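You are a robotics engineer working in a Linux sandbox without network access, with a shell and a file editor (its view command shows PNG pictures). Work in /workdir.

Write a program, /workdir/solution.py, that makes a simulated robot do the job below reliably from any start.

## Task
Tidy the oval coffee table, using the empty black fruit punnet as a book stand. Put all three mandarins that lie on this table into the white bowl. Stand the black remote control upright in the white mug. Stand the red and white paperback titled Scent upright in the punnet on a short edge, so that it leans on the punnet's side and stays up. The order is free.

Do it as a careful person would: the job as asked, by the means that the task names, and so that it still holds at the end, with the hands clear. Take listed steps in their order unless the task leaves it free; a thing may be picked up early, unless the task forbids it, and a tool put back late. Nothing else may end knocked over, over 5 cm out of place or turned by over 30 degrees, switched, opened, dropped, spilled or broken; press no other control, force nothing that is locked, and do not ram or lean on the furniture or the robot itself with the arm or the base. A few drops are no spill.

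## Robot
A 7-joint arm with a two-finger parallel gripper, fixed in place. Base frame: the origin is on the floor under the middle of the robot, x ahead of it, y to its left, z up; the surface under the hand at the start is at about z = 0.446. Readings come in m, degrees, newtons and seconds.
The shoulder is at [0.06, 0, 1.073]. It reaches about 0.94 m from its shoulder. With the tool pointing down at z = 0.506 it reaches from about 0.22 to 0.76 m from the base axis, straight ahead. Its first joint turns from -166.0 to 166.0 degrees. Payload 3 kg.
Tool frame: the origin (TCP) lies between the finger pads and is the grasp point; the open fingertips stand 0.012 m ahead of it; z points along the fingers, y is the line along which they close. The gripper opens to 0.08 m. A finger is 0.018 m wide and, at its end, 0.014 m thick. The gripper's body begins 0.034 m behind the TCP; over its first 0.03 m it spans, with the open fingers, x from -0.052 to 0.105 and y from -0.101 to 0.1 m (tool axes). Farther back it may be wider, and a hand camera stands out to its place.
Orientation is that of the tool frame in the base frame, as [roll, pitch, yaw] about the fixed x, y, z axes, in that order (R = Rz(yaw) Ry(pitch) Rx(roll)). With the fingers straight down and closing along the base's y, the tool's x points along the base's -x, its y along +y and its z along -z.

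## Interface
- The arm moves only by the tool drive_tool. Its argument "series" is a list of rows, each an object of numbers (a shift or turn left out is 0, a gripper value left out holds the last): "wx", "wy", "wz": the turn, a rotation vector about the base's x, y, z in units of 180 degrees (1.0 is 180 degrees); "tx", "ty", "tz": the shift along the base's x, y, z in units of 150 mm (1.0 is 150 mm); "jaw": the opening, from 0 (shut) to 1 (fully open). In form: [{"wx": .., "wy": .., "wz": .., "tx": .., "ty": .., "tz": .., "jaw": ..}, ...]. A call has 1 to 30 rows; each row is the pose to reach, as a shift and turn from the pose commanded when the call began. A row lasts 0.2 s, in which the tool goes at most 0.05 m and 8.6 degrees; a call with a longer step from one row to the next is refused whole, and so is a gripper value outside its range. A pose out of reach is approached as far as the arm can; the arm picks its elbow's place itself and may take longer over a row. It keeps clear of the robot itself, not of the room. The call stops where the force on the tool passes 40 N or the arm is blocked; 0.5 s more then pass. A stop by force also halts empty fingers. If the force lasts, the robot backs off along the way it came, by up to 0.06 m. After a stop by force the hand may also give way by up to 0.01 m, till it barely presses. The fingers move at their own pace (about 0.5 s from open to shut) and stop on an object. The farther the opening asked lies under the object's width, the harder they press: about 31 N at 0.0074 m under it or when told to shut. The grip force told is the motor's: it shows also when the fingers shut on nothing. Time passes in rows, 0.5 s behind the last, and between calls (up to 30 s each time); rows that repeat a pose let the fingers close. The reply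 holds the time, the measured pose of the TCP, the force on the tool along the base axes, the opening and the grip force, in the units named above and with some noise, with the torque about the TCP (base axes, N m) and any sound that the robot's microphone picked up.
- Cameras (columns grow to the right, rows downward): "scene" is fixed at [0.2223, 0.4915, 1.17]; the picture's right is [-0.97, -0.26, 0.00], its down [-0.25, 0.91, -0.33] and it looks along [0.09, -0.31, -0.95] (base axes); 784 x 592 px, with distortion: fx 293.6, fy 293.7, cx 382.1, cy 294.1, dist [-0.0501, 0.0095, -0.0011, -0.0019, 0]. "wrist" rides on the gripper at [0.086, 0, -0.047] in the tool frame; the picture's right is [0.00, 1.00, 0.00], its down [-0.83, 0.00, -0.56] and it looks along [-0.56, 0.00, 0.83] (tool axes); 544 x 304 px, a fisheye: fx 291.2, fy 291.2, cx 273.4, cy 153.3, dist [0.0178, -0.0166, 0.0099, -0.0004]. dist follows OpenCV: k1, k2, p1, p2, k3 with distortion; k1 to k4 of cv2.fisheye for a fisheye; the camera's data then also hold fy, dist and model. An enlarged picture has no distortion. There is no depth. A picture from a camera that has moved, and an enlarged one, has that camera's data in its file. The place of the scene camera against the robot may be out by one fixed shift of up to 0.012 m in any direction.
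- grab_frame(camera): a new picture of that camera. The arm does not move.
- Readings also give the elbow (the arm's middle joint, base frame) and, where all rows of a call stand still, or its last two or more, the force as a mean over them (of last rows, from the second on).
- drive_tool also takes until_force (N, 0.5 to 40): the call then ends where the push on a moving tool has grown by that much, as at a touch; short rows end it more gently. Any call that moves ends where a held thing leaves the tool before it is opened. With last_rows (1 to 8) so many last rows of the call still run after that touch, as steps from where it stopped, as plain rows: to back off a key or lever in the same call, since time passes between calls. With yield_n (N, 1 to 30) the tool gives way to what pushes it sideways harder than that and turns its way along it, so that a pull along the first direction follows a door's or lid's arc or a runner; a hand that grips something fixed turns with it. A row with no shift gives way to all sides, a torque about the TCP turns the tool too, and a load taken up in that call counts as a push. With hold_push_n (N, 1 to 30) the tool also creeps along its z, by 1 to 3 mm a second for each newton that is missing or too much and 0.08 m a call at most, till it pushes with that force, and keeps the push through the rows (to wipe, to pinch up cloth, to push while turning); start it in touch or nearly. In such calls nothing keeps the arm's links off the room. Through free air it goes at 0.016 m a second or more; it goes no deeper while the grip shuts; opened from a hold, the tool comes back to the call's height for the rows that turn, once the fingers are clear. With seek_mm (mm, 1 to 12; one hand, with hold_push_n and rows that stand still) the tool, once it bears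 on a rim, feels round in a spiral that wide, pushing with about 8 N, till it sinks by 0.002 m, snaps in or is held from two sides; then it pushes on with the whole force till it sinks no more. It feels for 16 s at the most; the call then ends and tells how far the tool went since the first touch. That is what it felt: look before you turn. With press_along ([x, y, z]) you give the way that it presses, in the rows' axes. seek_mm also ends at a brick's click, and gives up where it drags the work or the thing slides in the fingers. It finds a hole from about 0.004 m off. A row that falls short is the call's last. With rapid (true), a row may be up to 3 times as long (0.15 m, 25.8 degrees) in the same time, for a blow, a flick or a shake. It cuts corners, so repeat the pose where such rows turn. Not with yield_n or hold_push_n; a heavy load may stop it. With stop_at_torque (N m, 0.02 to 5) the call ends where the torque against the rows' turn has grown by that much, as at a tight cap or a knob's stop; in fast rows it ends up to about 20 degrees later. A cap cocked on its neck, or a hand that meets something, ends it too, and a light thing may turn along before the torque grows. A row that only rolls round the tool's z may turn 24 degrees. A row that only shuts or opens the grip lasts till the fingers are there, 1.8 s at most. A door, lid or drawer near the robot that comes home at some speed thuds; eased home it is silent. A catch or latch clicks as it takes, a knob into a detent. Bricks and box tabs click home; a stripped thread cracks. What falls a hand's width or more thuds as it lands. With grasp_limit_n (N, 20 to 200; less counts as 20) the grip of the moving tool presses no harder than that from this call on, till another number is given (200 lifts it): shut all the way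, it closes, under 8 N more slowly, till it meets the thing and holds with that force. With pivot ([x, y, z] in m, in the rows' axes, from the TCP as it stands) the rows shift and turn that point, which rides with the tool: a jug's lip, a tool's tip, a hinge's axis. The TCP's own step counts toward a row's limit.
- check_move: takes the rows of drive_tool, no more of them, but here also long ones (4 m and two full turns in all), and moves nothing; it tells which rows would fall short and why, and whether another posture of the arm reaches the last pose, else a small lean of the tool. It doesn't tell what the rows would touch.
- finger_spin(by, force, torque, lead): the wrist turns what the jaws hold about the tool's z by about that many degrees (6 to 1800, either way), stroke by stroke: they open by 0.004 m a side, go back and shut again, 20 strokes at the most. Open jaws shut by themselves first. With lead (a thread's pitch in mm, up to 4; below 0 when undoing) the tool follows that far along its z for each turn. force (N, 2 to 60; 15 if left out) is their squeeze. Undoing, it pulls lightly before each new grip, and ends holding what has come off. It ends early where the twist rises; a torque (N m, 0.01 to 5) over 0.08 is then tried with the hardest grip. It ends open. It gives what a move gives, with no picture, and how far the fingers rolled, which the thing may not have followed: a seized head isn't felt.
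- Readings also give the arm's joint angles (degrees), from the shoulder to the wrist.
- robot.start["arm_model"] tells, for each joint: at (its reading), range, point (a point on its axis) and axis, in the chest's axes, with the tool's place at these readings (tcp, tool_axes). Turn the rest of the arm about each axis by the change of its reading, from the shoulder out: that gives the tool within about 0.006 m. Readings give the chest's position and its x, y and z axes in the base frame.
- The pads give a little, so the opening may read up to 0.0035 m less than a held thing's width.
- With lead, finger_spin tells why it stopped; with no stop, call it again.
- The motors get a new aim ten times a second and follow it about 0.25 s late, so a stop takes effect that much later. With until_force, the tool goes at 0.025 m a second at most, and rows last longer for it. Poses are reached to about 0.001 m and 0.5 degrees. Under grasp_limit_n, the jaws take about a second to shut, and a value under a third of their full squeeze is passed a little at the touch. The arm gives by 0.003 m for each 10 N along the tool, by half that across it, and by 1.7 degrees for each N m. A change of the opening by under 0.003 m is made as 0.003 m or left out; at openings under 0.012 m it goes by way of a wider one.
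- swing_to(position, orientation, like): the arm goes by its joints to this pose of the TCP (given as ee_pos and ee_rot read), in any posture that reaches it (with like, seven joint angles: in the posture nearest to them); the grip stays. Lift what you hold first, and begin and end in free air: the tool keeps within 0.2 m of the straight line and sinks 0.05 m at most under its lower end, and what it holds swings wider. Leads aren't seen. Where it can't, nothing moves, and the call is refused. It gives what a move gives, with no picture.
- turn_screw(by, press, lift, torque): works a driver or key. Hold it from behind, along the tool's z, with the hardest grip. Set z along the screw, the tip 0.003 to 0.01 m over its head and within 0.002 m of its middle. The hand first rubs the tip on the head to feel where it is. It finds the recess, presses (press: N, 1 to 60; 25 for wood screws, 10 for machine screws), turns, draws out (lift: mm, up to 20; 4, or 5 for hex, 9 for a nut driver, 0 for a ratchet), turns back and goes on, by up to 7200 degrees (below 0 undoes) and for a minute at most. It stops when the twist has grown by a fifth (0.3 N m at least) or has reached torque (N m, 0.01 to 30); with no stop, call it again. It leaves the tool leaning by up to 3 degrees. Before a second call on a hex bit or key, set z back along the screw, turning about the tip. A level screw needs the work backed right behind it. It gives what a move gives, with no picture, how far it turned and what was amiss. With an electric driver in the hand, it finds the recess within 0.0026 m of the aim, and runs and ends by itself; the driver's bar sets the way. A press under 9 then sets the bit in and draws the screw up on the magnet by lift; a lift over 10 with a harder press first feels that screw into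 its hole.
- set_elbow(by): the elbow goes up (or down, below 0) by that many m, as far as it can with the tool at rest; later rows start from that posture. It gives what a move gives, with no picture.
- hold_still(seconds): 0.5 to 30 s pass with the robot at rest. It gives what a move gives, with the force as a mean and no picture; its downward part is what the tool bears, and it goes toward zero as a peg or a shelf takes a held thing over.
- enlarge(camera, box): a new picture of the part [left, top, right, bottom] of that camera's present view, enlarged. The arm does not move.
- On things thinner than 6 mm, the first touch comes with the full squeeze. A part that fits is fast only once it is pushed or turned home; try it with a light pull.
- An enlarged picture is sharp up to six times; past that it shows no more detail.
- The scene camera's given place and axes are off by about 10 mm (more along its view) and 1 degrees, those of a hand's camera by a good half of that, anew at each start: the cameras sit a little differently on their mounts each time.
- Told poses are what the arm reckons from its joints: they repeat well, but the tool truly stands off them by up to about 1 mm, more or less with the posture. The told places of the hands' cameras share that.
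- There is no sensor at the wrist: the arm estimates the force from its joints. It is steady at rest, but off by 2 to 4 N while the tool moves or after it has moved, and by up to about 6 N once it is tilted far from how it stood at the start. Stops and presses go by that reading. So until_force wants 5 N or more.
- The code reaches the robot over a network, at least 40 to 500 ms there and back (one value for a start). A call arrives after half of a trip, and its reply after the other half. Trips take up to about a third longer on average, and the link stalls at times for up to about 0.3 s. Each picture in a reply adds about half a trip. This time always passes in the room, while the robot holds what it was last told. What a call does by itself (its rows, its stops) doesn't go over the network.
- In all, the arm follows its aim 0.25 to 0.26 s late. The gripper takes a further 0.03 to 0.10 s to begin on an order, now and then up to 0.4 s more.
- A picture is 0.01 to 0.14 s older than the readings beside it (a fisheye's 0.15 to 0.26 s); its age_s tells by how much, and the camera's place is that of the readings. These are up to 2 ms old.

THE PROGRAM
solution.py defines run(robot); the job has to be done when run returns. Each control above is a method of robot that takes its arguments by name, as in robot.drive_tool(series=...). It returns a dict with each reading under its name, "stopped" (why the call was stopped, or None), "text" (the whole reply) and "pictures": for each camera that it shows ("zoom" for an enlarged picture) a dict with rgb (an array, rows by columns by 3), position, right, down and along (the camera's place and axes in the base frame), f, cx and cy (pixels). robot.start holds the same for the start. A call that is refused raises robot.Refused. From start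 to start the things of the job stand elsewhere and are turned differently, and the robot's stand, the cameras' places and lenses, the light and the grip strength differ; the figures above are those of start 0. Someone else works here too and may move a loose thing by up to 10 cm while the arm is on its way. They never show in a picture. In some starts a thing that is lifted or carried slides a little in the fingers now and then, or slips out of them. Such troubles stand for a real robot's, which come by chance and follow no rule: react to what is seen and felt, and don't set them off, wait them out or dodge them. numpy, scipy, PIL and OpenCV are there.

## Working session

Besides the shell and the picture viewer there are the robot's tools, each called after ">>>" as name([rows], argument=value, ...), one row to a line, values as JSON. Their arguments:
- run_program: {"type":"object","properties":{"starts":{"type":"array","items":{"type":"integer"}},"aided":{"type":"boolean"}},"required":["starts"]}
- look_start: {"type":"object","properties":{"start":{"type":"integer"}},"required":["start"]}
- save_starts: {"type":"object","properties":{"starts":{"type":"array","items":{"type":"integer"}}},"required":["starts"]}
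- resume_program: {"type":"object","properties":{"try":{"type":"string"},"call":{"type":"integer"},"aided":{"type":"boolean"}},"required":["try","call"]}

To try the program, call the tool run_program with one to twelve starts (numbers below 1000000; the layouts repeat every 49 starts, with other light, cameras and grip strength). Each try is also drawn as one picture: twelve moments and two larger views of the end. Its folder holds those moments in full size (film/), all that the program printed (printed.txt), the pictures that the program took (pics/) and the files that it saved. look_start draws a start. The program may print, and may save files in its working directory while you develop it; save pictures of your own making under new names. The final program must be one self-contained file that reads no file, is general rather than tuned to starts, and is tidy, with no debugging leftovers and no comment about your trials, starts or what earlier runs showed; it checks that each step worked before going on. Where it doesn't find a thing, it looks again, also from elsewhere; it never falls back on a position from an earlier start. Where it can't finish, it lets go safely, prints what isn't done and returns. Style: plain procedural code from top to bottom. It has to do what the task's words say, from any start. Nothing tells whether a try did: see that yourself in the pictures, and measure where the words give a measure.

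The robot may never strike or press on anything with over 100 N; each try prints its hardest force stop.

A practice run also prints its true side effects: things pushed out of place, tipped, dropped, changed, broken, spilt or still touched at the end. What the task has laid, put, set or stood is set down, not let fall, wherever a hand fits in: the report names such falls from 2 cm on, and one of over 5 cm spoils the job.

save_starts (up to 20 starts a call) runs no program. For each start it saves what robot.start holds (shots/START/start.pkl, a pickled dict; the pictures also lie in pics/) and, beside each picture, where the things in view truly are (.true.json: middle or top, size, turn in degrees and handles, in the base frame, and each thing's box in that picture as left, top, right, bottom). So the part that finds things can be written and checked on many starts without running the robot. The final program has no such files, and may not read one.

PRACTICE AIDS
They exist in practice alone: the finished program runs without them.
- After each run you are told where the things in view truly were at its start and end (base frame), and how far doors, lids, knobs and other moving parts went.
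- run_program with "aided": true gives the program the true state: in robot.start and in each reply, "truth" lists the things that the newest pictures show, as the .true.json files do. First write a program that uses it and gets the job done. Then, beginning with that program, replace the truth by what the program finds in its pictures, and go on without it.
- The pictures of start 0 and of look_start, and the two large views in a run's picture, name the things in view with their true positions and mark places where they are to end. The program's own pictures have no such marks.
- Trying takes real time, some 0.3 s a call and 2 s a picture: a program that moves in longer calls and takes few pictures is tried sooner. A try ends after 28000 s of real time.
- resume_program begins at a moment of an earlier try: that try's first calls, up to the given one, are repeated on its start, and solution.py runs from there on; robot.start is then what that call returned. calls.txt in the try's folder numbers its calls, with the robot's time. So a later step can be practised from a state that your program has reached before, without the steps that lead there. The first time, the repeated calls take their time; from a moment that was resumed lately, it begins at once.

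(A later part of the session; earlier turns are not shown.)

```bash
cd /workdir && cat src/00_head.py src/01_shapes.py src/10_arm.py
```

```text
from itertools import combinations, product

import cv2
import numpy as np
from scipy.optimize import least_squares
from scipy.sparse.csgraph import dijkstra
from scipy.spatial.transform import Rotation

UP = np.array([0.0, 0.0, 1.0])
ROUND = np.radians(np.arange(0, 360, 2.5))
BALL = np.array([(np.cos(2.4 * i) * np.sqrt(1 - z * z), np.sin(2.4 * i) * np.sqrt(1 - z * z), z)
                 for i, z in enumerate(np.linspace(-1, 1, 400))])
LEVER = 0.3                 # m, weighs a turn against a shift
WIDEST = 0.08
LONGEST_SWING = 1.0
JOINT_MARGINS = [(4, -4), (4, -1.5), (4, -4), (28, -4), (8, -8), (4, -4), (6, -6)]     # degrees
LEAST_ROOM = 0.015
FLANGE, LONGEST_REACH = 0.207, 0.81     # the wrist lies so far behind the TCP, and gets no farther from the shoulder
SEEDS = np.array([(0, 55, 0, 110, 0, 15, 0)] + [np.array(seed) * (side, 1, side, 1, side, 1, 1) for side in (-1, 1) for seed in
                  ((-15, 60, 20, 110, 80, 40, 0), (15, 60, -20, 110, 80, 40, 0), (-20, 70, 25, 110, 140, 40, 0))], float)
GUARD = 8                   # N, ends a careful move
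TOUCH = 5.5                 # N, ends a move that feels for a surface

MANDARIN = 0.0215           # radius
BOWL_SEAT = (0.0, 0.017, 0.022, 0.031, 0.034), (0.026, 0.027, 0.033, 0.051, 0.059)      # a mandarin's middle: offset, height
BOWL_INSIDE = (0.005, 0.008, 0.021, 0.042, 0.056), (0.0, 0.028, 0.04, 0.0505, 0.054)    # height, radius
BOWL_RIM, MUG_RIM, PUNNET_RIM = 0.056, 0.092, 0.088
MUG_FLOOR, PUNNET_FLOOR, CAKE_BOX = 0.008, 0.004, 0.042
HALF = dict(remote=np.array([0.0825, 0.022, 0.0085]), book=np.array([0.0935, 0.064, 0.008]))
HALF["turned book"] = HALF["book"]
REMOTE_WIDTH, BOOK_WIDTH = 2 * HALF["remote"][1], 2 * HALF["book"][2]     # between the fingers
BITE = 0.018                # how far inside the book's edges the fingers hold it
BOOK_FOOT = 0.033           # from the punnet's middle line, where the book is let down
BOOK_SLIDE = 0.009          # from there its foot goes right up to the wall, for a flatter book slides down
BOOK_LEAN = np.radians(8.5)
BLOCKS = {                  # offset along the thing, half sides, rounding, bottom, top
    "mandarin": [(0, 0, 0, 0.022, 0, 0.043)],
    "bowl": [(0, 0, 0, 0.06, 0, BOWL_RIM)],
    "mug": [(0, 0, 0, 0.039, 0, MUG_RIM), (0.05, 0.012, 0, 0.01, 0, 0.082)],
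    "remote": [(0, 0.0825, 0.022, 0, 0, 0.019)],
    "book": [(0, 0.0935, 0.064, 0, 0, 0.016)],
    "punnet": [(0, 0.0675, 0.0375, 0.025, 0, PUNNET_RIM)],
    "box": [(0, 0.148, 0.093, 0, 0, CAKE_BOX)],
    "bottle": [(0, 0, 0, 0.042, 0, 0.24), (0, 0, 0, 0.025, 0, 0.32)],
    "vase": [(0, 0, 0, 0.06, 0, 0.21)],
    "tulips": [(0, 0, 0, 0.1, 0.19, 0.26), (0, 0, 0, 0.15, 0.26, 0.435)],
    "upright remote": [(0, 0, 0, 0.058, MUG_RIM, 0.18)],
    "upright book": [(0, 0.07, 0.04, 0, 0, 0.195)],
    "turned book": [(0, 0.0935, 0.064, 0, 0, 0.016)],
    "standing book": [(0, 0.064, 0.008, 0, 0, 0.187)],
    "fallen book": [(0, 0, 0, 0.11, -0.2, 0)]}
ORANGE, RED, WHITE, GREY, DARK, TEAL = (9, -3, -1), (6, -6, 0), (-1, 2, 1.5), (-4, 2, 1), (-1.5, -1.5, 0), (-3, 2, 1)
CONTRASTS = np.array([(1, 2, 0), (0, -2, 0.5), (0, 0, -0.5)])       # from log RGB to brightness and two hues
SHAPES = {                  # for each part: tint, offset along the thing, half sides, rings round these (height, width)
    "mandarin": [(ORANGE, 0, 0, 0, [(0.021 - 0.022 * np.cos(angle), 0.023 * np.sin(angle)) for angle in ROUND[12:61:6]])],
    "bowl": [(WHITE, 0, 0, 0, [(0.054, 0.0605)])],
    "mug": [(WHITE, 0, 0, 0, [(0.091, 0.0405)])],
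    "handle": [(WHITE, 0.055, 0.012, 0.005, [(0.075, 0)])],
    "remote": [(GREY, 0, 0.0735, 0.013, [(0.006, 0.007), (0.014, 0.007)])],
    "book": [(RED, 0.034, 0.0585, 0.0625, [(0.016, 0)]), (WHITE, -0.0585, 0.034, 0.0625, [(0.016, 0)])],
    "punnet": [(DARK, 0, 0.06, 0.0305, [(0.086, 0.03)])],
    "box": [(TEAL, 0, 0.148, 0.093, [(0.015, 0), (CAKE_BOX, 0)])],
    "bottle": [(DARK, 0, 0, 0, [(0, 0.038), (0.17, 0.038), (0.25, 0.016), (0.31, 0.015)]), (DARK, 0, 0, 0, [(0.003, 0.038)])],
    "vase": [(TEAL, 0, 0, 0, [(0, 0.052), (0.15, 0.055)]), (TEAL, 0, 0, 0, [(0.003, 0.052)])],
    "tulips": [(RED, 0, 0, 0, [(0.15, 0.055), (0.3, 0.13), (0.41, 0.14)])],
    "upright remote": [(DARK, 0, 0, 0, [(MUG_RIM, 0.02), (0.17, 0.02)])],
    "upright book": [(WHITE, 0, 0.0625, 0.0075, [(0.188, 0)])],
    "turned book": [(RED, 0, 0.0925, 0.0625, [(0.016, 0)])],
    "standing book": [(WHITE, 0, 0.0625, 0.0075, [(0.187, 0)])],
    "fallen book": [(RED, 0, 0, 0, [(-0.03, 0.09)])]}
# The book lies face up, or is upright in the punnet; after a slip it may lie face down, stand on the table or lean on something.
BOOKS = {"book", "upright book", "turned book", "standing book", "fallen book"}
STANDS_IN = {"mandarin": ["bowl"], "punnet": ["box"], "upright book": ["punnet", "box"], "fallen book": ["punnet", "box"]}
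ONCE = range(0, 360, 360)
SEARCH = {                  # step, yaws to try, least likeness
    "mandarin": (0.006, ONCE, 0.48), "bowl": (0.01, ONCE, 0.5), "mug": (0.006, ONCE, 0.45),
    "handle": (0.003, range(0, 360, 8), 0), "remote": (0.012, range(0, 180, 10), 0.3), "book": (0.018, range(0, 360, 12), 0.5),
    "punnet": (0.018, range(0, 180, 12), 0.5), "box": (0.02, range(0, 180, 10), 0.2), "bottle": (0.012, ONCE, 0.2),
    "vase": (0.016, ONCE, 0.1), "upright book": (0.007, range(0, 180, 6), 0.5),
    "turned book": (0.018, range(0, 180, 12), 0.65), "standing book": (0.007, range(0, 180, 6), 0.5)}
STANDING = ("punnet", "box", "bowl", "mug", "bottle", "vase", "tulips")
TABLE_HEIGHT, TABLE_HALF, TALLEST = 0.446, np.array([0.585, 0.29]), 0.45
OVERVIEWS = [               # sets of viewpoints: along and across the table, the camera's turn and lean
    [(0.12, 0.025, 0, 8), (-0.12, 0.025, 0, 8), (-0.35, 0.025, 0, 12)],
    [(-0.1, 0.0, -70, 8), (0.05, 0.0, 70, 8), (0.36, 0.025, 0, 28)],
    [(0.2, 0.15, 0, 0), (0.0, -0.1, 0, 8), (-0.25, 0.15, 0, 0)]]


# ---------------------------------------------------------------- geometry

def unit(angle):
    """Level unit vectors at these headings."""
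    return np.stack([np.cos(angle), np.sin(angle), np.zeros_like(angle, float)], -1)


def heading(vector):
    return np.arctan2(vector[1], vector[0])


def wrap(angle):
    return (angle + np.pi) % (2 * np.pi) - np.pi


def turn(vector):
    return Rotation.from_rotvec(vector).as_matrix()


def turn_vector(matrix):
    return Rotation.from_matrix(matrix).as_rotvec()


def tool_axes(facing, tilt=0.0, toward=0.0):
    """Fingers down with the camera looking along `facing`, then swung by `tilt` to point `toward`."""
    return turn(-unit(toward + np.pi / 2) * tilt) @ turn(UP * facing) @ np.diag([-1.0, 1.0, -1.0])


def joined(pose, inner):
    """A pose given in the frame of another, told in the frame that this one is given in."""
    return pose[0] + pose[1] @ inner[0], pose[1] @ inner[1]


def raised(pose, by):
    return pose[0] + UP * by, pose[1]


def backed(pose, by):
    return pose[0] - pose[1][:, 2] * by, pose[1]


def swung(pose, hinge, vector):
    """The pose, turned about a line through the hinge."""
    return joined((hinge, turn(vector)), (pose[0] - hinge, pose[1]))


def between(a, b, share):
    """The pose at that share of the straight way from pose a to pose b."""
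    return a[0] + (b[0] - a[0]) * share, turn(turn_vector(b[1] @ a[1].T) * share) @ a[1]


def steps_along(poses, step, angle):
    """Poses along the legs between these, no farther apart than step and angle; the first is left out."""
    out = []
    for a, b in zip(poses, poses[1:]):
        count = max(np.linalg.norm(b[0] - a[0]) / step, np.linalg.norm(turn_vector(b[1] @ a[1].T)) / angle, 1)
        count = int(np.ceil(count - 1e-6))
        out += [between(a, b, (i + 1) / count) + tuple(b[2:]) for i in range(count)]
    return out


# ---------------------------------------------------------------- model of the arm

def build_arm(start):
    """The kinematic chain, with balls that cover the links, from the robot's own description."""
    told = start["arm_model"]
    chest, chest_axes = np.array(start["chest position"]), np.array(start["chest axes"])
    points = np.array(told["point"]) @ chest_axes + chest
    axes = np.array(told["axis"]) @ chest_axes
    axes /= np.linalg.norm(axes, axis=1, keepdims=True)
    elbow, wrist, flange = points[3], points[4], points[6]
    knuckle = flange + axes[6] * ((wrist - flange) @ axes[6])
    balls = [(3, elbow + axes[3] * side, 0.065) for side in (-0.05, 0.05)]
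    balls += [(4, wrist - axes[4] * back, 0.062) for back in (0.0, 0.22, 0.3, 0.38)]
    balls += [(4, wrist - axes[4] * back + axes[5] * side, radius) for back, side, radius in
              ((0.0, 0.07, 0.06), (0.08, 0.08, 0.04), (0.15, 0.06, 0.05))]
    balls += [(5, knuckle + axes[6] * ahead, 0.05) for ahead in (-0.04, 0.01, 0.06)]
    limits = np.radians(np.array(told["range"]) + JOINT_MARGINS)
    return dict(points=points, axes=axes, at=np.radians(told["at"]), range=limits,
                tcp=np.array(start["ee_pos"]), tool=Rotation.from_euler("xyz", start["ee_rot"], True).as_matrix(),
                balls=balls, shoulder=points[0])


def forward(arm, joints):
    """For rows of joint angles: TCP, tool axes, Jacobian and the motion (turn, shift) of every link."""
    count = len(joints)
    rot, shift = np.tile(np.eye(3), (count, 1, 1)), np.zeros((count, 3))
    links, axes, points = [], [], []
    for axis, point, angle in zip(arm["axes"], arm["points"], (joints - arm["at"]).T):
        axes.append(rot @ axis)
        points.append(rot @ point + shift)
        rot = rot @ turn(angle[:, None] * axis)
        shift = points[-1] - rot @ point
        links.append((rot, shift))
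    tcp = rot @ arm["tcp"] + shift
    axes, points = np.stack(axes, 1), np.stack(points, 1)
    jacobian = np.concatenate([np.cross(axes, tcp[:, None] - points), axes * LEVER], 2).transpose(0, 2, 1)
    return tcp, rot @ arm["tool"], jacobian, links


def inverse(arm, joints, place, axes, rounds):
    """Joint angles near the given ones that reach these poses, and the error that is left in each."""
    low, high = arm["range"].T
    for left in range(rounds, -1, -1):
        tcp, tool, jacobian, _ = forward(arm, joints)
        error = np.concatenate([place - tcp, turn_vector(axes @ tool.transpose(0, 2, 1)) * LEVER], 1)
        size = np.linalg.norm(error, axis=1)
        if not left or size.max() < 2e-4:
            return joints, size
        damping = (2e-5 + 0.05 * size ** 2)[:, None, None] * np.eye(6)
        for _ in range(2):      # the second pass leaves out the joints that the first drives against a limit
            across = jacobian.transpose(0, 2, 1)
            step = (across @ np.linalg.solve(jacobian @ across + damping, error[..., None]))[..., 0]
            jacobian = jacobian * ~((joints <= low) & (step < 0) | (joints >= high) & (step > 0))[:, None]
        step /= np.maximum(1, np.abs(step).max(1, keepdims=True) / 0.5)
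        joints = np.clip(joints + step, low, high)
```

```bash
cd /workdir && cat src/20_plan.py src/30_move.py
```

```text
# ---------------------------------------------------------------- clearance and planning

def block(place, low, high, radius=0.0, half=(0.0, 0.0), yaw=0.0):
    """An upright obstacle: a rectangle with these half sides, grown by the radius, between two heights."""
    return place[0], place[1], yaw, half[0], half[1], radius, low, high


STAND = [block((-0.022, 0.04), 0.69, 0.745, half=(0.19, 0.178)), block((0, 0), 0.0, 0.7, half=(0.085, 0.085)),
         block((-0.17, 0.165), 0.74, 2.0, 0.03), block((0.04, 0), 0.74, 1.15, 0.1)]
HAND = np.array([(x, y, z, 0.02) for x, z in ((0, -0.054), (-0.012, -0.078), (0.012, -0.078))
                 for y in np.linspace(-0.083, 0.083, 7)]
                + [(x, y, -0.042, 0.008) for x in (-0.014, 0.014) for y in np.linspace(-0.092, 0.092, 9)]
                + [(0.09, 0, -0.058, 0.025), (0.06, 0, -0.085, 0.015), (-0.04, 0, -0.066, 0.013),
                   (-0.06, 0, -0.125, 0.045), (0, 0, -0.125, 0.046)])
NOTHING = np.zeros((0, 4))


def hand_balls(opening, load=NOTHING):
    """Balls (x, y, z, radius in the tool frame) that cover the hand, its fingers and what they hold."""
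    fingers = [(0, side * (opening / 2 + out), z, radius) for side in (-1, 1)
               for out, z, radius in ((0.006, 0.004, 0.009), (0.009, -0.012, 0.011), (0.014, -0.027, 0.013))]
    return np.vstack([HAND, fingers, load])


def lowest_tip(pose, opening):
    """The height of the fingertips' lowest corner."""
    return pose[0][2] + pose[1][2, 2] * 0.012 - np.abs(pose[1][2, :2]) @ (0.009, opening / 2 + 0.014)


def beyond_edge(table, points):
    """How far these points lie outside the table's outline, seen from above."""
    local = (points[..., :2] - table["place"][:2]) @ turn(UP * table["yaw"])[:2, :2] / table["half"]
    size = np.linalg.norm(local, axis=-1) + 1e-9
    edge = np.interp(np.arctan2(local[..., 1], local[..., 0]), ROUND, table["bulge"], period=2 * np.pi)
    return (size - edge) * size / (np.linalg.norm(local / table["half"], axis=-1) + 1e-9)


def edge_points(table):
    """Points on the table's outline, and the outward heading at each."""
    points = (unit(ROUND) * np.append(table["half"], 0) * table["bulge"][:, None]) @ turn(UP * table["yaw"]).T
    return table["place"] + points, heading((np.roll(points, -2, 0) - np.roll(points, 2, 0)).T) - np.pi / 2


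def obstacles(job, *but):
    """Blocks for all that stands on the table, but for the named things."""
    return [block(place + unit(yaw) * ahead, place[2] + low, place[2] + high, radius, half, yaw)
            for name, (place, yaw) in job["things"].items() if name not in but
            for ahead, *half, radius, low, high in BLOCKS[name.rstrip(" 0123456789")]]


def gaps(points, radii, blocks, table=None):
    """The least gap between each row of balls and the blocks and table."""
    pairs = [(beyond_edge(table, points), points[..., 2] - table["place"][2])] if table else []
    for x, y, yaw, half_x, half_y, radius, low, high in blocks:
        over = np.abs((points[..., :2] - (x, y)) @ turn(UP * yaw)[:2, :2]) - (half_x, half_y)
        level = np.hypot(*np.moveaxis(np.maximum(over, 0), -1, 0)) + np.minimum(over.max(-1), 0) - radius
        pairs.append((level, np.maximum(low - points[..., 2], points[..., 2] - high)))
    least = np.ones(points.shape[:-2])
    for level, height in pairs:
        gap = np.hypot(np.maximum(level, 0), np.maximum(height, 0)) + np.minimum(np.maximum(level, height), 0)
        least = np.minimum(least, (gap - radii).min(-1))
    return least


def carried(place, axes, balls):
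    return place[..., None, :] + balls[:, :3] @ np.swapaxes(axes, -1, -2)


def arm_gap(arm, joints, blocks, table):
    """The least gap between the arm's links and the room, the stand or the hand."""
    tcp, tool, _, links = forward(arm, joints)
    points = np.stack([links[link][0] @ place + links[link][1] for link, place, _ in arm["balls"]], 1)
    radii = np.array([radius for _, _, radius in arm["balls"]])
    forearm = np.array([link == 4 for link, _, _ in arm["balls"]])
    hand = carried(tcp, tool, HAND[[0, 6, 14, 20, -5, -2]])
    folded = np.linalg.norm(hand[:, :, None] - points[:, None, forearm], axis=-1) - radii[forearm]
    return np.minimum(np.minimum(gaps(points, radii, blocks + STAND, table), folded.min((1, 2))),
                      gaps(carried(tcp, tool, HAND), HAND[:, 3], STAND))


def joint_slack(arm, joints):
    """How far the tightest joint is from its limit."""
    return np.minimum(joints - arm["range"][:, 0], arm["range"][:, 1] - joints).min(-1)


def postures(arm, place, axes):
    """Postures for each pose, one for each seed: joints, the error that is left, and the pose's number."""
    owner = np.repeat(np.arange(len(place)), len(SEEDS))
    joints = np.tile(np.radians(SEEDS), (len(place), 1))
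    place, axes = place[owner], axes[owner]
    joints[:, 0] += np.arctan2(*(place - 0.15 * axes[:, :, 2] - arm["shoulder"]).T[[1, 0]])
    loose = dict(arm, range=np.vstack([arm["range"][:6], (-9, 9)]))
    middle, half = arm["range"].mean(1), np.ptp(arm["range"], axis=1) / 2
    joints[:, 6] += turn_vector(forward(arm, joints)[1].transpose(0, 2, 1) @ axes)[:, 2]
    for _ in range(5):
        joints = inverse(loose, joints, place, axes, 3)[0]
        joints[:, 6] = middle[6] + wrap(joints[:, 6] - middle[6])
        tight = np.maximum(np.abs(joints - middle) - half + 0.4, 0)
        joints = joints - np.sign(joints - middle) * tight * 0.8
    return inverse(arm, joints, place, axes, 25) + (owner,)


def choose(job, options, balls, blocks, tightest=0.004, from_here=False):
    """The best of several straight-legged ways for the tool, each given as (cost, poses, note).

    The ways have equally many poses. The result holds the note, the poses and the posture at each
    pose; it is None if no way is in reach and clear. A way from here, which only corrects one that
    was chosen before, may use up some of the margins."""
    if not options:
        return None
    cost = np.array([option[0] for option in options], float)
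    place = np.array([[pose[0] for pose in option[1]] for option in options])
    axes = np.array([[pose[1] for pose in option[1]] for option in options])
    for missed in job["missed"]:
        cost += np.exp(-25 * np.linalg.norm(place - missed[0], axis=2) - 2 * np.linalg.norm(axes - missed[1], axis=(2, 3))).max(1)
    best, gap = None, np.zeros(len(cost))
    arm = dict(job["arm"], range=job["arm"]["range"] + np.radians((-1, 1)) * from_here)
    for some in np.array_split(np.argsort(cost), len(cost) // 200 + 1):
        if best and best["cost"] < cost[some[0]] + 0.4:
            break
        gap[some] = np.minimum(gaps(carried(place[some], axes[some], balls), balls[:, 3], blocks),
                               gaps(carried(place[some], axes[some], HAND), HAND[:, 3], [], job["table"])).min(1)
        cost[some] += 60 * np.maximum(0.025 - gap[some], 0) + 200 * np.maximum(0.008 - gap[some], 0)
        wrists = np.linalg.norm(place[some] - axes[some, ..., 2] * FLANGE - arm["shoulder"], axis=2).max(1)
        some = some[(gap[some] > tightest) & (wrists < LONGEST_REACH) & (cost[some] < (best["cost"] if best else np.inf))]
        if not len(some):
            continue
        if from_here:
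            owner = np.arange(len(some))
            joints, error = inverse(arm, np.tile(job["joints"], (len(some), 1)), place[some, 0], axes[some, 0], 10)
        else:
            joints, error, owner = postures(arm, place[some, 0], axes[some, 0])
        owner, track = some[owner], joints[:, None]
        slack, room = np.full(len(owner), 9.0), np.full(len(owner), 9.0)
        for k in range(place.shape[1]):
            if k and len(owner):
                joints, error = inverse(arm, track[:, -1], place[owner, k], axes[owner, k], 10)
                error += np.abs(joints - track[:, -1]).max(1) > 0.9
                track = np.concatenate([track, joints[:, None]], 1)
            if len(owner):
                slack = np.minimum(slack, joint_slack(arm, joints))
                room = np.minimum(room, arm_gap(arm, joints, blocks, job["table"]))
                keep = (error < 0.001) & (room > LEAST_ROOM - 0.005 * from_here)
                owner, track, slack, room = owner[keep], track[keep], slack[keep], room[keep]
        if len(owner):
            total = (cost[owner] + 5 * np.maximum(0.2 - slack, 0) + 25 * np.maximum(0.06 - room, 0)
                     + 0.12 * np.linalg.norm(track[:, 0] - job["joints"], axis=1))
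            i = np.argmin(total)
            if not best or total[i] < best["cost"]:
                best = dict(cost=total[i], poses=options[owner[i]][1], note=options[owner[i]][2], joints=track[i],
                            slack=slack[i], room=room[i], gap=gap[owner[i]])
    return best


# ---------------------------------------------------------------- moving

def note_reply(job, reply, aim=None):
    """Keep the readings, and the pose that the next rows will count from. True if the tool got to its aim."""
    job["reply"] = reply
    job["joints"] = np.radians(reply["joint angles"])
    job["pose"] = np.array(reply["ee_pos"]), Rotation.from_euler("xyz", reply["ee_rot"], True).as_matrix()
    job["opening"] = reply["opening"]
    arrived = aim and not reply["stopped"] and np.linalg.norm(aim[0] - job["pose"][0]) < 0.008
    job["aim"] = aim[:2] if arrived else job["pose"]
    return arrived


def drive(job, poses, speed=0.15, **options):
    """Move the tool straight through these poses (place, axes and maybe an opening). False if it ends short."""
    steps = steps_along([job["aim"]] + list(poses), speed * 0.2, min(np.radians(8), speed))
    for first in range(0, len(steps), 30):
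        rows = []
        for step in steps[first:first + 30]:
            shift = (step[0] - job["aim"][0]) / 0.15
            swing = turn_vector(step[1] @ job["aim"][1].T) / np.pi
            rows.append(dict(zip(("tx", "ty", "tz", "wx", "wy", "wz", "jaw"),
                                 map(float, [*shift, *swing, *np.clip(np.array(step[2:]) / WIDEST, 0, 1)]))))
        if not note_reply(job, job["robot"].drive_tool(series=rows, **options), step):
            job["missed"].append(step[:2])
            return False
    return True


def set_jaws(job, opening, force=None):
    limit = dict(grasp_limit_n=force) if force else {}
    row = dict(jaw=float(np.clip(opening / WIDEST, 0, 1)))
    note_reply(job, job["robot"].drive_tool(series=[row, row], **limit), job["aim"])


def posture_gap(job, joints, balls, blocks):
    tcp, tool = forward(job["arm"], joints)[:2]
    hand = gaps(carried(tcp, tool, balls), balls[:, 3], blocks + STAND, job["table"])
    return np.minimum(hand, arm_gap(job["arm"], joints, blocks, job["table"]) + 0.01), tcp


def find_way(job, goal, balls, blocks, least_gap, samples):
    """Postures that lead from the present one to the goal, with a gap all along the straight swings between."""
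    arm, ends = job["arm"], np.array([job["joints"], goal])
    end_gap, end_place = posture_gap(job, ends, balls, blocks)
    chance = np.random.default_rng(int(job["reply"]["time"]))
    higher = nodes = np.vstack([ends, ends.mean(0)])
    for _ in range(6):
        tcp, tool = forward(arm, higher)[:2]
        inward = (arm["shoulder"] - tcp) * np.maximum(np.linalg.norm(arm["shoulder"] - tcp, axis=1) - 0.75, 0)[:, None]
        higher = inverse(arm, higher, tcp + UP * 0.06 + 0.3 * inward, tool, 5)[0]
        nodes = np.vstack([nodes, higher])
    mixed = nodes[chance.integers(len(nodes), size=(2, samples))]
    mixed = mixed[0] + chance.random((samples, 7)) * (mixed[1] - mixed[0]) + chance.normal(0, 0.2, (samples, 7))
    nodes = np.vstack([nodes, mixed])
    gap, place = posture_gap(job, nodes, balls, blocks)
    keep = (np.arange(len(nodes)) < 2) | (gap > 0.02) & (joint_slack(arm, nodes) > 0)
    nodes, place = nodes[keep], place[keep]
    length = np.linalg.norm((nodes[:, None] - nodes) * (1, 1, 1, 1, 0.5, 0.5, 0.3), axis=2)
    length += 3 * np.linalg.norm(place[:, None] - place, axis=2) + 0.1
    passed = set()
    for _ in range(4 * samples):
        before = dijkstra(length, indices=0, return_predecessors=True)[1]
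        if before[1] < 0:
            return None
        way = [1]
        while way[0]:
            way.insert(0, before[way[0]])
        for a, b in zip(way, way[1:]):
            if (a, b) not in passed:
                count = int(np.abs(nodes[a] - nodes[b]).max() / 0.04) + 3
                gap, tcp = posture_gap(job, np.linspace(nodes[a], nodes[b], count), balls, blocks)
                allowed = end_gap - 0.004 + 0.12 * np.linalg.norm(tcp[:, None] - end_place, axis=2)
                if (gap < np.minimum(allowed.min(1), least_gap)).any():
                    length[a, b] = length[b, a] = 0
                    break
                passed.add((a, b))
        else:
            return nodes[way]
    return None


def travel(job, goal, blocks, load=NOTHING):
    """Swing the arm through free air to this posture. False if there is no way or it was stopped."""
    balls = hand_balls(job["opening"], load)
    for _ in range(3):
        for least_gap, samples in ((0.035, 90), (0.022, 200)):
            way = find_way(job, goal, balls, blocks, least_gap, samples)
            if way is not None:
                break
        else:
            return False
        stops = [joints for a, b in zip(way, way[1:])
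                 for joints in np.linspace(a, b, int(np.abs(b - a).max() / LONGEST_SWING) + 2)[1:]]
        for joints, place, axes in zip(stops, *forward(job["arm"], np.array(stops))[:2]):
            try:
                reply = job["robot"].swing_to(position=place.tolist(), like=np.degrees(joints).tolist(),
                                              orientation=Rotation.from_matrix(axes).as_euler("xyz", True).tolist())
            except job["robot"].Refused as refusal:
                print("A swing was refused:", refusal)
                return False
            if not note_reply(job, reply, (place, axes)):
                return False
            if np.abs(job["joints"] - joints).max() > 0.3:
                break
        else:
            return True
    return False
```

```bash
cd /workdir && cat src/40_see.py src/50_find.py
```

```text
# ---------------------------------------------------------------- pictures

def make_view(job, picture, load):
    """A picture of the hand camera as log colours without distortion, with a mask of what the hand and its load leave clear."""
    place, tool = job["pose"]
    axes = np.array([picture["right"], picture["down"], picture["along"]]).T
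    image = np.log(np.asarray(picture["rgb"], np.float32) + 16)
    size = np.array(image.shape[1::-1]) + 280
    bent = np.array([[picture["f"], 0, picture["cx"]], [0, picture["fy"], picture["cy"]], [0, 0, 1]])
    lens = np.column_stack([bent[:, :2], (*size / 2, 1)])
    maps = cv2.fisheye.initUndistortRectifyMap(bent, np.array(picture["dist"]), np.eye(3), lens, size.tolist(), cv2.CV_32FC1)
    view = dict(image=cv2.remap(image, *maps, cv2.INTER_CUBIC, borderMode=cv2.BORDER_REPLICATE),
                clear=cv2.remap(np.ones(image.shape[:2], np.uint8), *maps, cv2.INTER_NEAREST),
                lens=lens, pose=job["pose"], mount=((picture["position"] - place) @ tool, tool.T @ axes))
    for balls in np.split(hand_balls(job["opening"], load)[len(HAND):], (3, 6)):
        if len(balls):
            hide(job, view, carried(place, tool, np.vstack([ball[:3] + BALL * (ball[3] + 0.004) for ball in balls])))
    return view


def camera(job, view):
    """The true pose of the view's camera."""
    slip = job["camera slip"]
    return joined(view["pose"], (view["mount"][0] + slip[:3], turn(slip[3:]) @ view["mount"][1]))


def pixels(job, view, points):
    eye, axes = camera(job, view)
    rays = np.float32(points - eye) @ np.float32(axes @ view["lens"].T)
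    return rays[..., :2] / np.maximum(rays[..., 2:], 0.002)


def hide(job, view, points):
    cv2.fillConvexPoly(view["clear"], cv2.convexHull(np.int32(np.round(pixels(job, view, points)))), 0)


def colours(job, view, points):
    """The view's colours at rows of points, and whether it sees them."""
    spots = pixels(job, view, points)
    return cv2.remap(view["image"], spots, None, cv2.INTER_LINEAR), cv2.remap(view["clear"], spots, None, cv2.INTER_NEAREST) > 0


def blur(image, width):
    return cv2.GaussianBlur(np.float32(image), (0, 0), width)


def level_grid(middle, yaw, half, step):
    along, across = (np.arange(-size, size, step) for size in half)
    return middle + along[None, :, None] * unit(yaw) + across[:, None, None] * unit(yaw + np.pi / 2)


def calibrate(job, views):
    """Find how the hand camera truly sits on its mount, from points that several views share."""
    marks = []
    for view in views:
        grey = view["image"].mean(2)
        grey = np.uint8(128 + 120 * np.tanh(4 * (grey - blur(grey, 10))))
        finder = cv2.SIFT_create(2500, contrastThreshold=0.02, enable_precise_upscale=True)
        spots, looks = finder.detectAndCompute(grey, cv2.erode(view["clear"], np.ones((11, 11))))
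        rays = np.array([(*spot.pt, 1) for spot in spots]) @ (view["mount"][1] @ np.linalg.inv(view["lens"])).T
        marks.append((rays / np.linalg.norm(rays, axis=1, keepdims=True), looks))
    pairs = [((i, *marks[i][0][best.queryIdx]), (j, *marks[j][0][best.trainIdx])) for i, j in combinations(range(len(views)), 2)
             for best, second in cv2.BFMatcher().knnMatch(marks[i][1], marks[j][1], k=2) if best.distance < 0.75 * second.distance]
    number, rays = np.int32(pairs)[..., 0].T, np.transpose(pairs, (1, 0, 2))[..., 1:]
    tools = np.array([view["pose"][1] for view in views])[number]
    eyes = np.array([joined(view["pose"], view["mount"])[0] for view in views])[number]

    def misses(slip):
        """By what angle each pair of rays misses each other, and how far ahead."""
        first, second = np.einsum("...ij,...j->...i", tools, rays @ turn(slip[3:]).T)
        base, normal = np.diff(eyes + tools @ slip[:3], axis=0)[0], np.cross(first, second)
        square = (normal ** 2).sum(1) + 1e-12
        ahead = (np.cross(base, (second, first)) * normal).sum(2) / square
        return (base * normal).sum(1) / np.sqrt(square) / np.hypot(*ahead), ahead.min(0)

    def errors(slip, scale):
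        angles = misses(slip)[0][sound] / scale
        return np.append(np.sign(angles) * np.sqrt(np.log1p(angles ** 2)), slip / 0.003)

    slip = np.zeros(6)
    angle, ahead = misses(slip)
    sound = (np.abs(angle) < 0.03) & (ahead > 0.15) & (ahead < 2)
    for scale in (0.005, 0.001):
        slip = least_squares(errors, slip, args=(scale,)).x
    job["camera slip"] = slip


# ---------------------------------------------------------------- finding the table

def agreement(job, views, grid):
    """How well the views agree on the fine pattern at each point of a grid, and how many pairs of them see it."""
    patterns, count = [], 0
    for view in views:
        colour, seen = colours(job, view, grid)
        seen = cv2.erode(np.uint8(seen), np.ones((7, 7)))
        fine = blur(colour.mean(2), 0.6) - blur(colour.mean(2), 2)
        patterns.append(fine / np.sqrt(blur(fine ** 2, 3) + 1e-5) * seen)
        count = count + np.float32(seen)
    return np.sum(patterns, 0) ** 2 - np.square(patterns).sum(0), count * (count - 1)


def level_height(job, views, grid, reach, step):
    """The height near the grid's at which the views agree best."""
    shifts = np.arange(-reach, reach + step / 2, step)
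    return grid[0, 0, 2] + shifts[np.argmax([agreement(job, views, grid + UP * shift)[0].sum() for shift in shifts])]


def table_votes(job, views, grid):
    """How much each point of a grid looks like the table's top: the views agree on it, and it has that part's colour."""
    agreed, pairs = agreement(job, views, grid)
    agreed = np.clip(2.5 * blur(agreed, 3) / (blur(pairs, 3) + 1), 0, 1)
    alike = shown = 0
    for view in views:
        colour, seen = colours(job, view, grid)
        sure = seen & (blur(agreed, 4) > 0.7 * blur(agreed, 4).max())
        if sure.any():
            distance = np.linalg.norm((blur(colour, 2) - np.median(colour[sure], 0)) @ CONTRASTS * (0.4, 1, 1), axis=2)
            alike, shown = alike + seen / (1 + (distance / 0.16) ** 2), shown + seen
    return agreed + alike / (shown + 0.3)


def fit_table(job, views, middle):
    """The table: its oval, put round the part near this place that looks like its top."""
    facing = outward(job, middle)
    grid = level_grid(middle, facing, (0.7, 1.1), 0.004)
    grid[..., 2] = level_height(job, views, grid, 0.028, 0.004)
    votes = blur(table_votes(job, views, grid), 2)[::3, ::3]
    around = level_grid(np.zeros(3), facing, (0.708, 0.708), 0.012)
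    tables = [dict(place=np.zeros(3), yaw=facing - angle, half=TABLE_HALF, bulge=np.ones(len(ROUND))) for angle in ROUND[:72]]
    ovals = [beyond_edge(table, around) < 0 for table in tables]
    scores = np.array([cv2.filter2D(votes, -1, oval - 0.9 * blur(oval, 4), borderType=cv2.BORDER_CONSTANT) for oval in ovals])
    best, row, column = np.unravel_index(np.argmax(scores), scores.shape)
    place, yaw = grid[3 * row, 3 * column].copy(), tables[best]["yaw"]
    place[2] = level_height(job, views, level_grid(place, yaw, 0.7 * TABLE_HALF, 0.003), 0.006, 0.0005)
    return dict(tables[best], place=place, yaw=yaw + np.pi * (np.sin(outward(job, place) - yaw) < 0))


def trace_edge(job, views):
    """Fit the table's outline to the smooth line along which the views show the colour to change."""
    table = job["table"]
    oval = (unit(np.linspace(0, 2 * np.pi, 5 * len(ROUND), endpoint=False)) * np.append(table["half"], 0)) @ turn(UP * table["yaw"]).T
    bulges = 1 + np.arange(-0.07, 0.07, 0.001)[:, None] / np.linalg.norm(oval, axis=1)
    total = shown = 0
    for view in views:
        colour, seen = colours(job, view, table["place"] + oval * bulges[..., None])
        step = np.linalg.norm(cv2.blur(colour[4:] - colour[:-4], (7, 1)) @ CONTRASTS, axis=2)
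        total, shown = total + step / (step + 0.2) * (seen[4:] & seen[:-4]), shown + (seen[4:] & seen[:-4])
    gains = np.tile(((total + 0.2) / (shown + 1))[:, ::5].T, (3, 1))
    bend = 0.012 * np.subtract.outer(range(len(total)), range(len(total))) ** 2
    best, links = gains[0], []
    for gain in gains[1:]:
        links.append(np.argmax(best - bend, 1))
        best = gain + np.max(best - bend, 1)
    path = [np.argmax(best)]
    for link in links[::-1]:
        path.insert(0, link[path[0]])
    path = np.convolve(path, np.array([1, 2, 3, 2, 1]) / 9, "same")[len(ROUND):2 * len(ROUND)]
    table["bulge"] = 1 + (0.001 * (path + 2) - 0.07) / np.linalg.norm(oval[::5], axis=1)


# ---------------------------------------------------------------- finding the things

def kind(name):
    return name.rstrip(" 0123456789")


def outline(part, yaw, count):
    """Points round the core of a part, the outward direction at each, and the heights and widths of its rings."""
    _, ahead, *half, rings = part
    heights, radii = np.transpose(rings)
    around = unit((np.arange(count) + 0.5) * 2 * np.pi / count)
    around *= (np.append(half, 0) + radii.max() + 1e-4) / np.abs(around).max(1, keepdims=True)
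    core = np.clip(around, -np.append(half, 0), np.append(half, 0))
    return (core + (ahead, 0, 0)) @ turn(UP * yaw).T, unit(heading((around - core).T) + yaw), heights, radii


def silhouette(part, places, yaw, eye, count):
    """For each place, points on the part's contour as the eye sees it, and the outward directions there."""
    if np.ndim(yaw):                # a cover that lies aslant has axes for a yaw
        core, normals = outline(part, 0.0, count)[:2]
        return places[:, None] + (core + UP * HALF["book"][2]) @ yaw.T, normals @ yaw.T
    core, normals, heights, radii = outline(part, yaw, count)
    if np.ptp(heights) > 0.12:      # of a tall part, the two sides
        levels = np.linspace(heights[0], heights[-1], count)
        normals = unit(heading((places - eye).T)[:, None] + np.pi * (np.arange(count) + 0.5))
        return places[:, None] + UP * levels[:, None] + normals * np.interp(levels, heights, radii)[:, None], normals
    reach = (places - eye) @ normals.T + (core * normals).sum(1)
    ring = np.argmax((reach[..., None] + radii) / (eye[2] - places[:, 2, None, None] - heights), -1)[..., None]
    return places[:, None] + core + normals * radii[ring] + UP * heights[ring], normals


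def likeness(job, views, name, places, yaw, width):
    """How clearly, from -1 to 1, the views show this thing's colours to end within that width of its contour."""
    parts, count = SHAPES[kind(name)], 16 if len(places) > 500 else 48
    total = shown = 0
    for view, part in product(views, parts):
        points, normals = silhouette(part, places, yaw, camera(job, view)[0], count)
        (inner, seen), (outer, also) = (colours(job, view, points + normals * side) for side in (-width, width))
        total = total + (np.tanh((inner - outer) @ np.float32(part[0])) * (seen & also)).sum(1)
        shown = shown + (seen & also).sum(1)
    return total / np.sqrt((shown + 1) * count * len(parts) * len(views))


def refine(job, views, name, guess, yaw, step, span, levels=(0,)):
    """How clearly the thing shows where it fits the views best near this guess and yaw, and where that is."""
    place, moves = guess, np.array(list(product(np.linspace(-1.5, 1.5, 7), np.linspace(-1.5, 1.5, 7), levels)))
    while step > 0.001:
        places, yaws = place + moves * step, np.unique(yaw + span * np.linspace(-1, 1, 7))
        scores = np.array([likeness(job, views, name, places, yaw, max(0.6 * step, 0.002)) for yaw in yaws])
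        weights = np.exp(60 * (scores - scores.max() - 3 * np.linalg.norm(places - guess, axis=1)))
        place, yaw = np.average(places, 0, weights.sum(0)), np.average(yaws, 0, weights.sum(1))
        step, span = step / 2, span / 2
    return scores.max(), place, yaw


def search(job, views, name, middle, reach):
    """The best fit of a thing on the table within that reach of the middle."""
    step, yaws, _ = SEARCH[kind(name)]
    places = level_grid(middle, 0.0, (reach, reach), step).reshape(-1, 3)
    places = places[beyond_edge(job["table"], places) < max(beyond_edge(job["table"], middle) + 0.06, 0.015)]
    in_bowl = np.zeros(len(places), bool)
    if kind(name) == "mandarin" and "bowl" in job["things"]:
        offsets = np.linalg.norm((places - job["things"]["bowl"][0])[:, :2], axis=1)
        in_bowl = offsets < 0.04
        places[in_bowl, 2] += np.interp(offsets[in_bowl], *BOWL_SEAT) - MANDARIN
    scores = np.array([likeness(job, views, name, places, yaw, 0.8 * step) for yaw in np.radians(yaws)])
    fits, top, span = [], scores.max(), np.radians(yaws.step % 360)
    while not fits or len(fits) < 4 and scores.max() > 0.6 * top:
        i, j = np.unravel_index(np.argmax(scores), scores.shape)
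        fits.append(refine(job, views, name, places[j], np.radians(yaws[i]), step, span, range(-2, 3) if in_bowl[j] else (0,)))
        scores[:, np.linalg.norm(places - places[j], axis=1) < 3 * step] = -1
    if name in job["things"]:       # where the fits are about as good, it is still in its last place
        score, *lie = refine(job, views, name, *job["things"][name], 0.005, span / 3)
        fits.append((score + 0.06, *lie))
    return max(fits, key=lambda fit: fit[0])


def refine_aslant(job, views, cover, middle, axes, step):
    """The likeness and the frame of a book that may lie any way, near this frame."""
    moves = np.array(list(product((-1, 0, 1), repeat=3)))
    while step > 0.0015:
        turned = turn(moves * step * 9) @ axes
        scores = np.array([likeness(job, views, cover, middle + moves * step, axes, max(step, 0.003)) for axes in turned])
        i, j = np.unravel_index(np.argmax(scores), scores.shape)
        middle, axes, step = middle + moves[j] * step, turned[i], step * 0.8
    return scores.max(), cover, middle, axes


def search_aslant(job, views):
    """The best fit of a book that leans on something with either cover up, with its lowest corner on the table or the box."""
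    if "fallen book" in job["things"]:
        return refine_aslant(job, views, *job["fallen"], 0.004)
    feet = level_grid(job["table"]["place"], job["table"]["yaw"], TABLE_HALF, 0.025).reshape(-1, 3)
    feet = feet[beyond_edge(job["table"], feet) < 0]
    feet = np.vstack([feet, feet[(feet - job["table"]["place"]) @ unit(job["table"]["yaw"]) < -0.25] + UP * CAKE_BOX])
    tilts = [turn((x, y, 0)) for x, y in product(np.arange(-4, 5) * 0.3, np.arange(-4, 5) * 0.3) if abs(x * y) < 0.2]
    guesses = []
    for cover, tilt in product(("book", "turned book"), tilts):
        for axes in turn(np.outer(np.radians(SEARCH[cover][1]), UP)) @ tilt:
            middles = feet + UP * (np.abs(axes[2]) @ HALF["book"])
            scores = likeness(job, views[:3], cover, middles, axes, 0.018)
            guesses.append((-scores.max(), cover, middles[np.argmax(scores)], axes))
    guesses.sort(key=lambda guess: guess[0])
    guesses = [guess for cover in ("book", "turned book") for guess in [one for one in guesses if one[1] == cover][:6]]
    return max((refine_aslant(job, views, *guess[1:], 0.012) for guess in guesses), key=lambda fit: fit[0])


def without_others(job, views, name):
    """These views with the known things masked, but for the named one and what that stands in."""
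    views = [dict(view, clear=view["clear"].copy()) for view in views]
    for other, (place, yaw) in job["things"].items():
        for part in SHAPES[kind(other)] * (other not in (name, *STANDS_IN.get(kind(name), ()))):
            core, normals, heights, radii = outline(part, yaw, 48)
            rings = place + core + normals * (radii[:, None, None] + 0.003) + UP * heights[:, None, None]
            for view, low in product(views, range(len(rings))):
                hide(job, view, np.vstack(rings[low:low + 2]))
    return views


def buttons_end(job, views, place, yaw):
    """The heading of the lying remote's end that has the red key."""
    keys = level_grid(place + UP * 2 * HALF["remote"][2], yaw, HALF["remote"][:2] - 0.008, 0.001)
    redness = sum((colour[..., 0] - colour[..., 1] - np.median(colour[..., 0] - colour[..., 1])) * seen
                  for colour, seen in (colours(job, view, keys) for view in views))
    redness = blur(redness, 2).max(0)
    return yaw + np.pi * (redness[:30].max() > redness[-30:].max())


def mug_is_filled(job, views):
    """Whether something far darker than the mug's rim shows in its opening."""
    opening = job["things"]["mug"][0] + UP * MUG_RIM + unit(ROUND) * np.sqrt(np.linspace(0, 0.039 ** 2, 30))[:, None, None]
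    spreads = [np.ptp(np.percentile(colour[seen, 1], (8, 96)))
               for colour, seen in (colours(job, view, opening) for view in views) if seen.mean() > 0.8]
    return bool(spreads) and np.median(spreads) > 0.85


def find(job, views, name, middle=None, reach=0.62):
    """Note where the views show this thing. False if they don't show it."""
    if not views:
        return False
    views = without_others(job, views, name)
    if name == "fallen book":
        score, cover, middle, axes = search_aslant(job, views)
        if score > SEARCH["book"][2]:
            job["things"][name], job["fallen"] = (middle + UP * (np.abs(axes[2]) @ HALF["book"]), 0.0), (cover, middle, axes)
        return score > SEARCH["book"][2]
    middle = job["table"]["place"] + UP * CAKE_BOX * (name == "punnet") if middle is None else middle
    score, place, yaw = search(job, views, name, middle, reach)
    if score < SEARCH[kind(name)][2]:
        return False
    if name in ("remote", "punnet", "turned book", "standing book") and name in job["things"]:
        yaw += np.pi * (np.cos(yaw - job["things"][name][1]) < 0)
    elif name == "remote":
        yaw = buttons_end(job, views, place, yaw)
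    if name == "mug":
        yaw = search(job, views, "handle", place, 0.003)[2]
    if name == "vase":
        job["things"]["tulips"] = place, yaw
    job["things"][name] = place, yaw
    return True


def find_missing(job, views):
    """Look in these views for all things that aren't found yet. True if none is missing then."""
    things = job["things"]
    for name in ("punnet", "box", "book", "bowl", "mug", "bottle", "vase", "remote", "mandarin 1", "mandarin 2", "mandarin 3",
                 "turned book", "standing book"):
        if set(things) & (BOOKS if name in BOOKS else {name, "upright " + name}):
            continue
        if name == "remote" and "mug" in things and mug_is_filled(job, without_others(job, views, "mug")):
            things["upright remote"] = things["mug"]
        elif not find(job, views, name) and name == "book" and "punnet" in things:
            find(job, views, "upright book", things["punnet"][0], 0.11)
    return len(things) == len(STANDING) + 5


# ---------------------------------------------------------------- looking

def take_view(job, load=NOTHING):
    note_reply(job, job["robot"].hold_still(seconds=0.5), job["aim"])
    picture = job["robot"].grab_frame(camera="wrist")["pictures"]["wrist"]
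    return make_view(job, picture, load)


def viewpoint(job, target, distance, bearing, lean, axes, aside=0.0):
    """The pose, turned least from these axes, in which the camera looks down on the target, leaning along the bearing."""
    place, mount = job["mount"]
    sight = unit(bearing) * np.sin(lean) - UP * np.cos(lean)
    axes = Rotation.align_vectors(sight, axes @ mount @ (aside, 0, 1))[0].as_matrix() @ axes
    return target - sight * distance - axes @ place, axes


def look_from(job, spots, load=NOTHING):
    """A list with the view from the best of these spots (cost, pose); empty if none is in reach."""
    plan = choose(job, [(cost, [pose], None) for cost, pose in spots], hand_balls(job["opening"], load), obstacles(job), 0.03)
    return [take_view(job, load)] if plan and travel(job, plan["joints"][0], obstacles(job), load) else []


def look_at(job, name, load):
    """Find a thing anew near its last place: from here, or else from where neither the hand nor its load hides it."""
    (place, yaw), here, view = job["things"][name], job["joints"], take_view(job, load)
    if find(job, [view], name, place, 0.13):
        return True
    part, spots = SHAPES[kind(name)][0], []
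    for distance, bearing, lean, aside in product((0.3, 0.4), ROUND[::12], (0.15, 0.35, 0.55), (-0.8, -0.55, 0, 0.55, 0.8)):
        pose = viewpoint(job, place + UP * part[-1][-1][0], distance, bearing, lean, job["pose"][1], aside)
        seen = colours(job, dict(view, pose=pose), silhouette(part, place[None], yaw, pose[0], 24)[0])[1]
        spots.append((np.linalg.norm(turn_vector(pose[1] @ job["pose"][1].T)) + 2 * np.linalg.norm(pose[0] - job["pose"][0])
                      + 1.5 * lean - 6 * seen.mean(), pose))
    return find(job, look_from(job, spots, load), name, place, 0.13) and travel(job, here, obstacles(job), load)


def still_there(job, name, load):
    """Whether the vessel that the load has been lowered into is round it. The mug then hides the remote's edges."""
    place, yaw = job["things"][name]
    if name != "mug":
        return refine(job, [take_view(job, load)], name, place, yaw, 0.003, 0.0)[0] > (0.25 if name == "bowl" else 0.45)
    view, middle = take_view(job), place + UP * np.linspace(0.03, 0.085, 24)[:, None]
    sides = np.array([-1, 1])[:, None, None] * job["pose"][1][:, 1]
    (inner, seen), (outer, also) = (colours(job, view, middle + sides * half) for half in (0.02, 0.03))
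    return ((np.linalg.norm(inner - outer, axis=2) < 0.4) & seen & also).sum() > 0.7 * (seen & also).sum()


def overviews(job, table, spots):
    """The views from these viewpoints over the table, beginning at the nearer end."""
    away, views = table["yaw"] + np.pi / 2, []
    here = (job["pose"][0] - table["place"]) @ unit(table["yaw"])
    for along, across, swivel, lean in min(spots, spots[::-1], key=lambda order: abs(order[0][0] - here)):
        target, axes = table["place"] + unit(table["yaw"]) * along + unit(away) * across, tool_axes(away + np.radians(swivel))
        views += look_from(job, [(abs(more) / 8 - 10 * distance, viewpoint(job, target, distance, away, np.radians(lean + more), axes))
                                 for more in (0, 8, 16, -8) for distance in (0.69, 0.62)])
    return views


def survey(job, views=None):
    """Find all things anew, from further viewpoints for as long as one is missing."""
    before, found, taken = job["things"], {}, []
    if job["opening"] < WIDEST - 0.002:
        set_jaws(job, WIDEST)
    for spots in OVERVIEWS:
        views = views or overviews(job, job["table"], spots)
        anew = dict(job, things=found)
        if "upright book" in before.keys() - found.keys() and find(anew, views, "upright book", before["punnet"][0], 0.11):
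            found.update(punnet=before["punnet"], box=before["box"])        # the book hides much of them
        complete = find_missing(anew, views)
        job["things"], taken, views = {**before, **found}, taken + views, None
        if complete:
            break
    job["things"] = {**{name: before[name] for name in STANDING if name in before}, **found}
    if not BOOKS & found.keys():
        find(job, taken, "fallen book")


def find_table(job):
    """Find the table and the camera's true seat, from above all that may stand on it. Gives the views taken."""
    high = dict(place=UP * (TABLE_HEIGHT + TALLEST), yaw=0.0, half=np.array([2.0, 2.0]), bulge=np.ones(len(ROUND)))
    views = [make_view(job, job["robot"].start["pictures"]["wrist"], NOTHING)]
    job["table"], job["mount"] = high, views[0]["mount"]
    drive(job, [raised(job["aim"], high["place"][2] + 0.08 - job["aim"][0][2])], 0.2)
    ahead, foot = outward(job, job["pose"][0]), job["arm"]["shoulder"] * (1, 1, 0) + UP * TABLE_HEIGHT
    for bearing, facing in ahead + np.radians([(39, 25), (13, 25), (-13, -25), (-39, -25)]):
        views += look_from(job, [(abs(far - 0.56), viewpoint(job, foot + unit(bearing) * far, 0.7, bearing, 0.25, tool_axes(facing)))
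                                 for far in (0.5, 0.56, 0.62, 0.7)])
    table = None
    for spots in (OVERVIEWS[1], OVERVIEWS[0], None):
        calibrate(job, views)
        table = fit_table(job, views, foot + unit(ahead) * 0.35)
        views += overviews(job, table, spots) if spots else []
    job["table"] = table
    return views


def touch_table(job):
    """The table's true height, felt with the fingertips at a free spot; None if there is no such spot."""
    table = job["table"]
    places = [place for place in level_grid(table["place"], table["yaw"], table["half"], 0.04).reshape(-1, 3)
              if beyond_edge(table, place) < -0.05]
    ways = [(np.linalg.norm(place - table["place"]), [(place + UP * height, tool_axes(outward(job, place))) for height in (0.14, 0.035, 0.012)], None)
            for place in places]
    plan = choose(job, ways, hand_balls(0.02), obstacles(job), 0.02)
    set_jaws(job, 0.02)
    if not plan or not travel(job, plan["joints"][0], obstacles(job)) or not drive(job, plan["poses"][:2], 0.1):
        return None
    touched = feel_down(job, raised(plan["poses"][2], 0.008), 0.028)
    height = lowest_tip(job["pose"], 0.02)
    drive(job, plan["poses"][:1])
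    return height if touched and abs(height - table["place"][2]) < 0.008 else None


def first_survey(job):
    """Find the table and the things on it. False if that fails."""
    views = find_table(job)
    find_missing(job, views)
    if all(name in job["things"] for name in ("bottle", "vase")):
        survey(job, views[-3:])
    if not all(name in job["things"] for name in STANDING):
        return False
    trace_edge(job, without_others(job, views, "table"))
    height = touch_table(job)
    if height:
        shift = UP * (height - job["table"]["place"][2])
        job["camera slip"][:3] += shift @ views[-1]["pose"][1]
        job["table"]["place"] = job["table"]["place"] + shift
        job["things"] = {name: (place + shift, yaw) for name, (place, yaw) in job["things"].items()}
    return True
```

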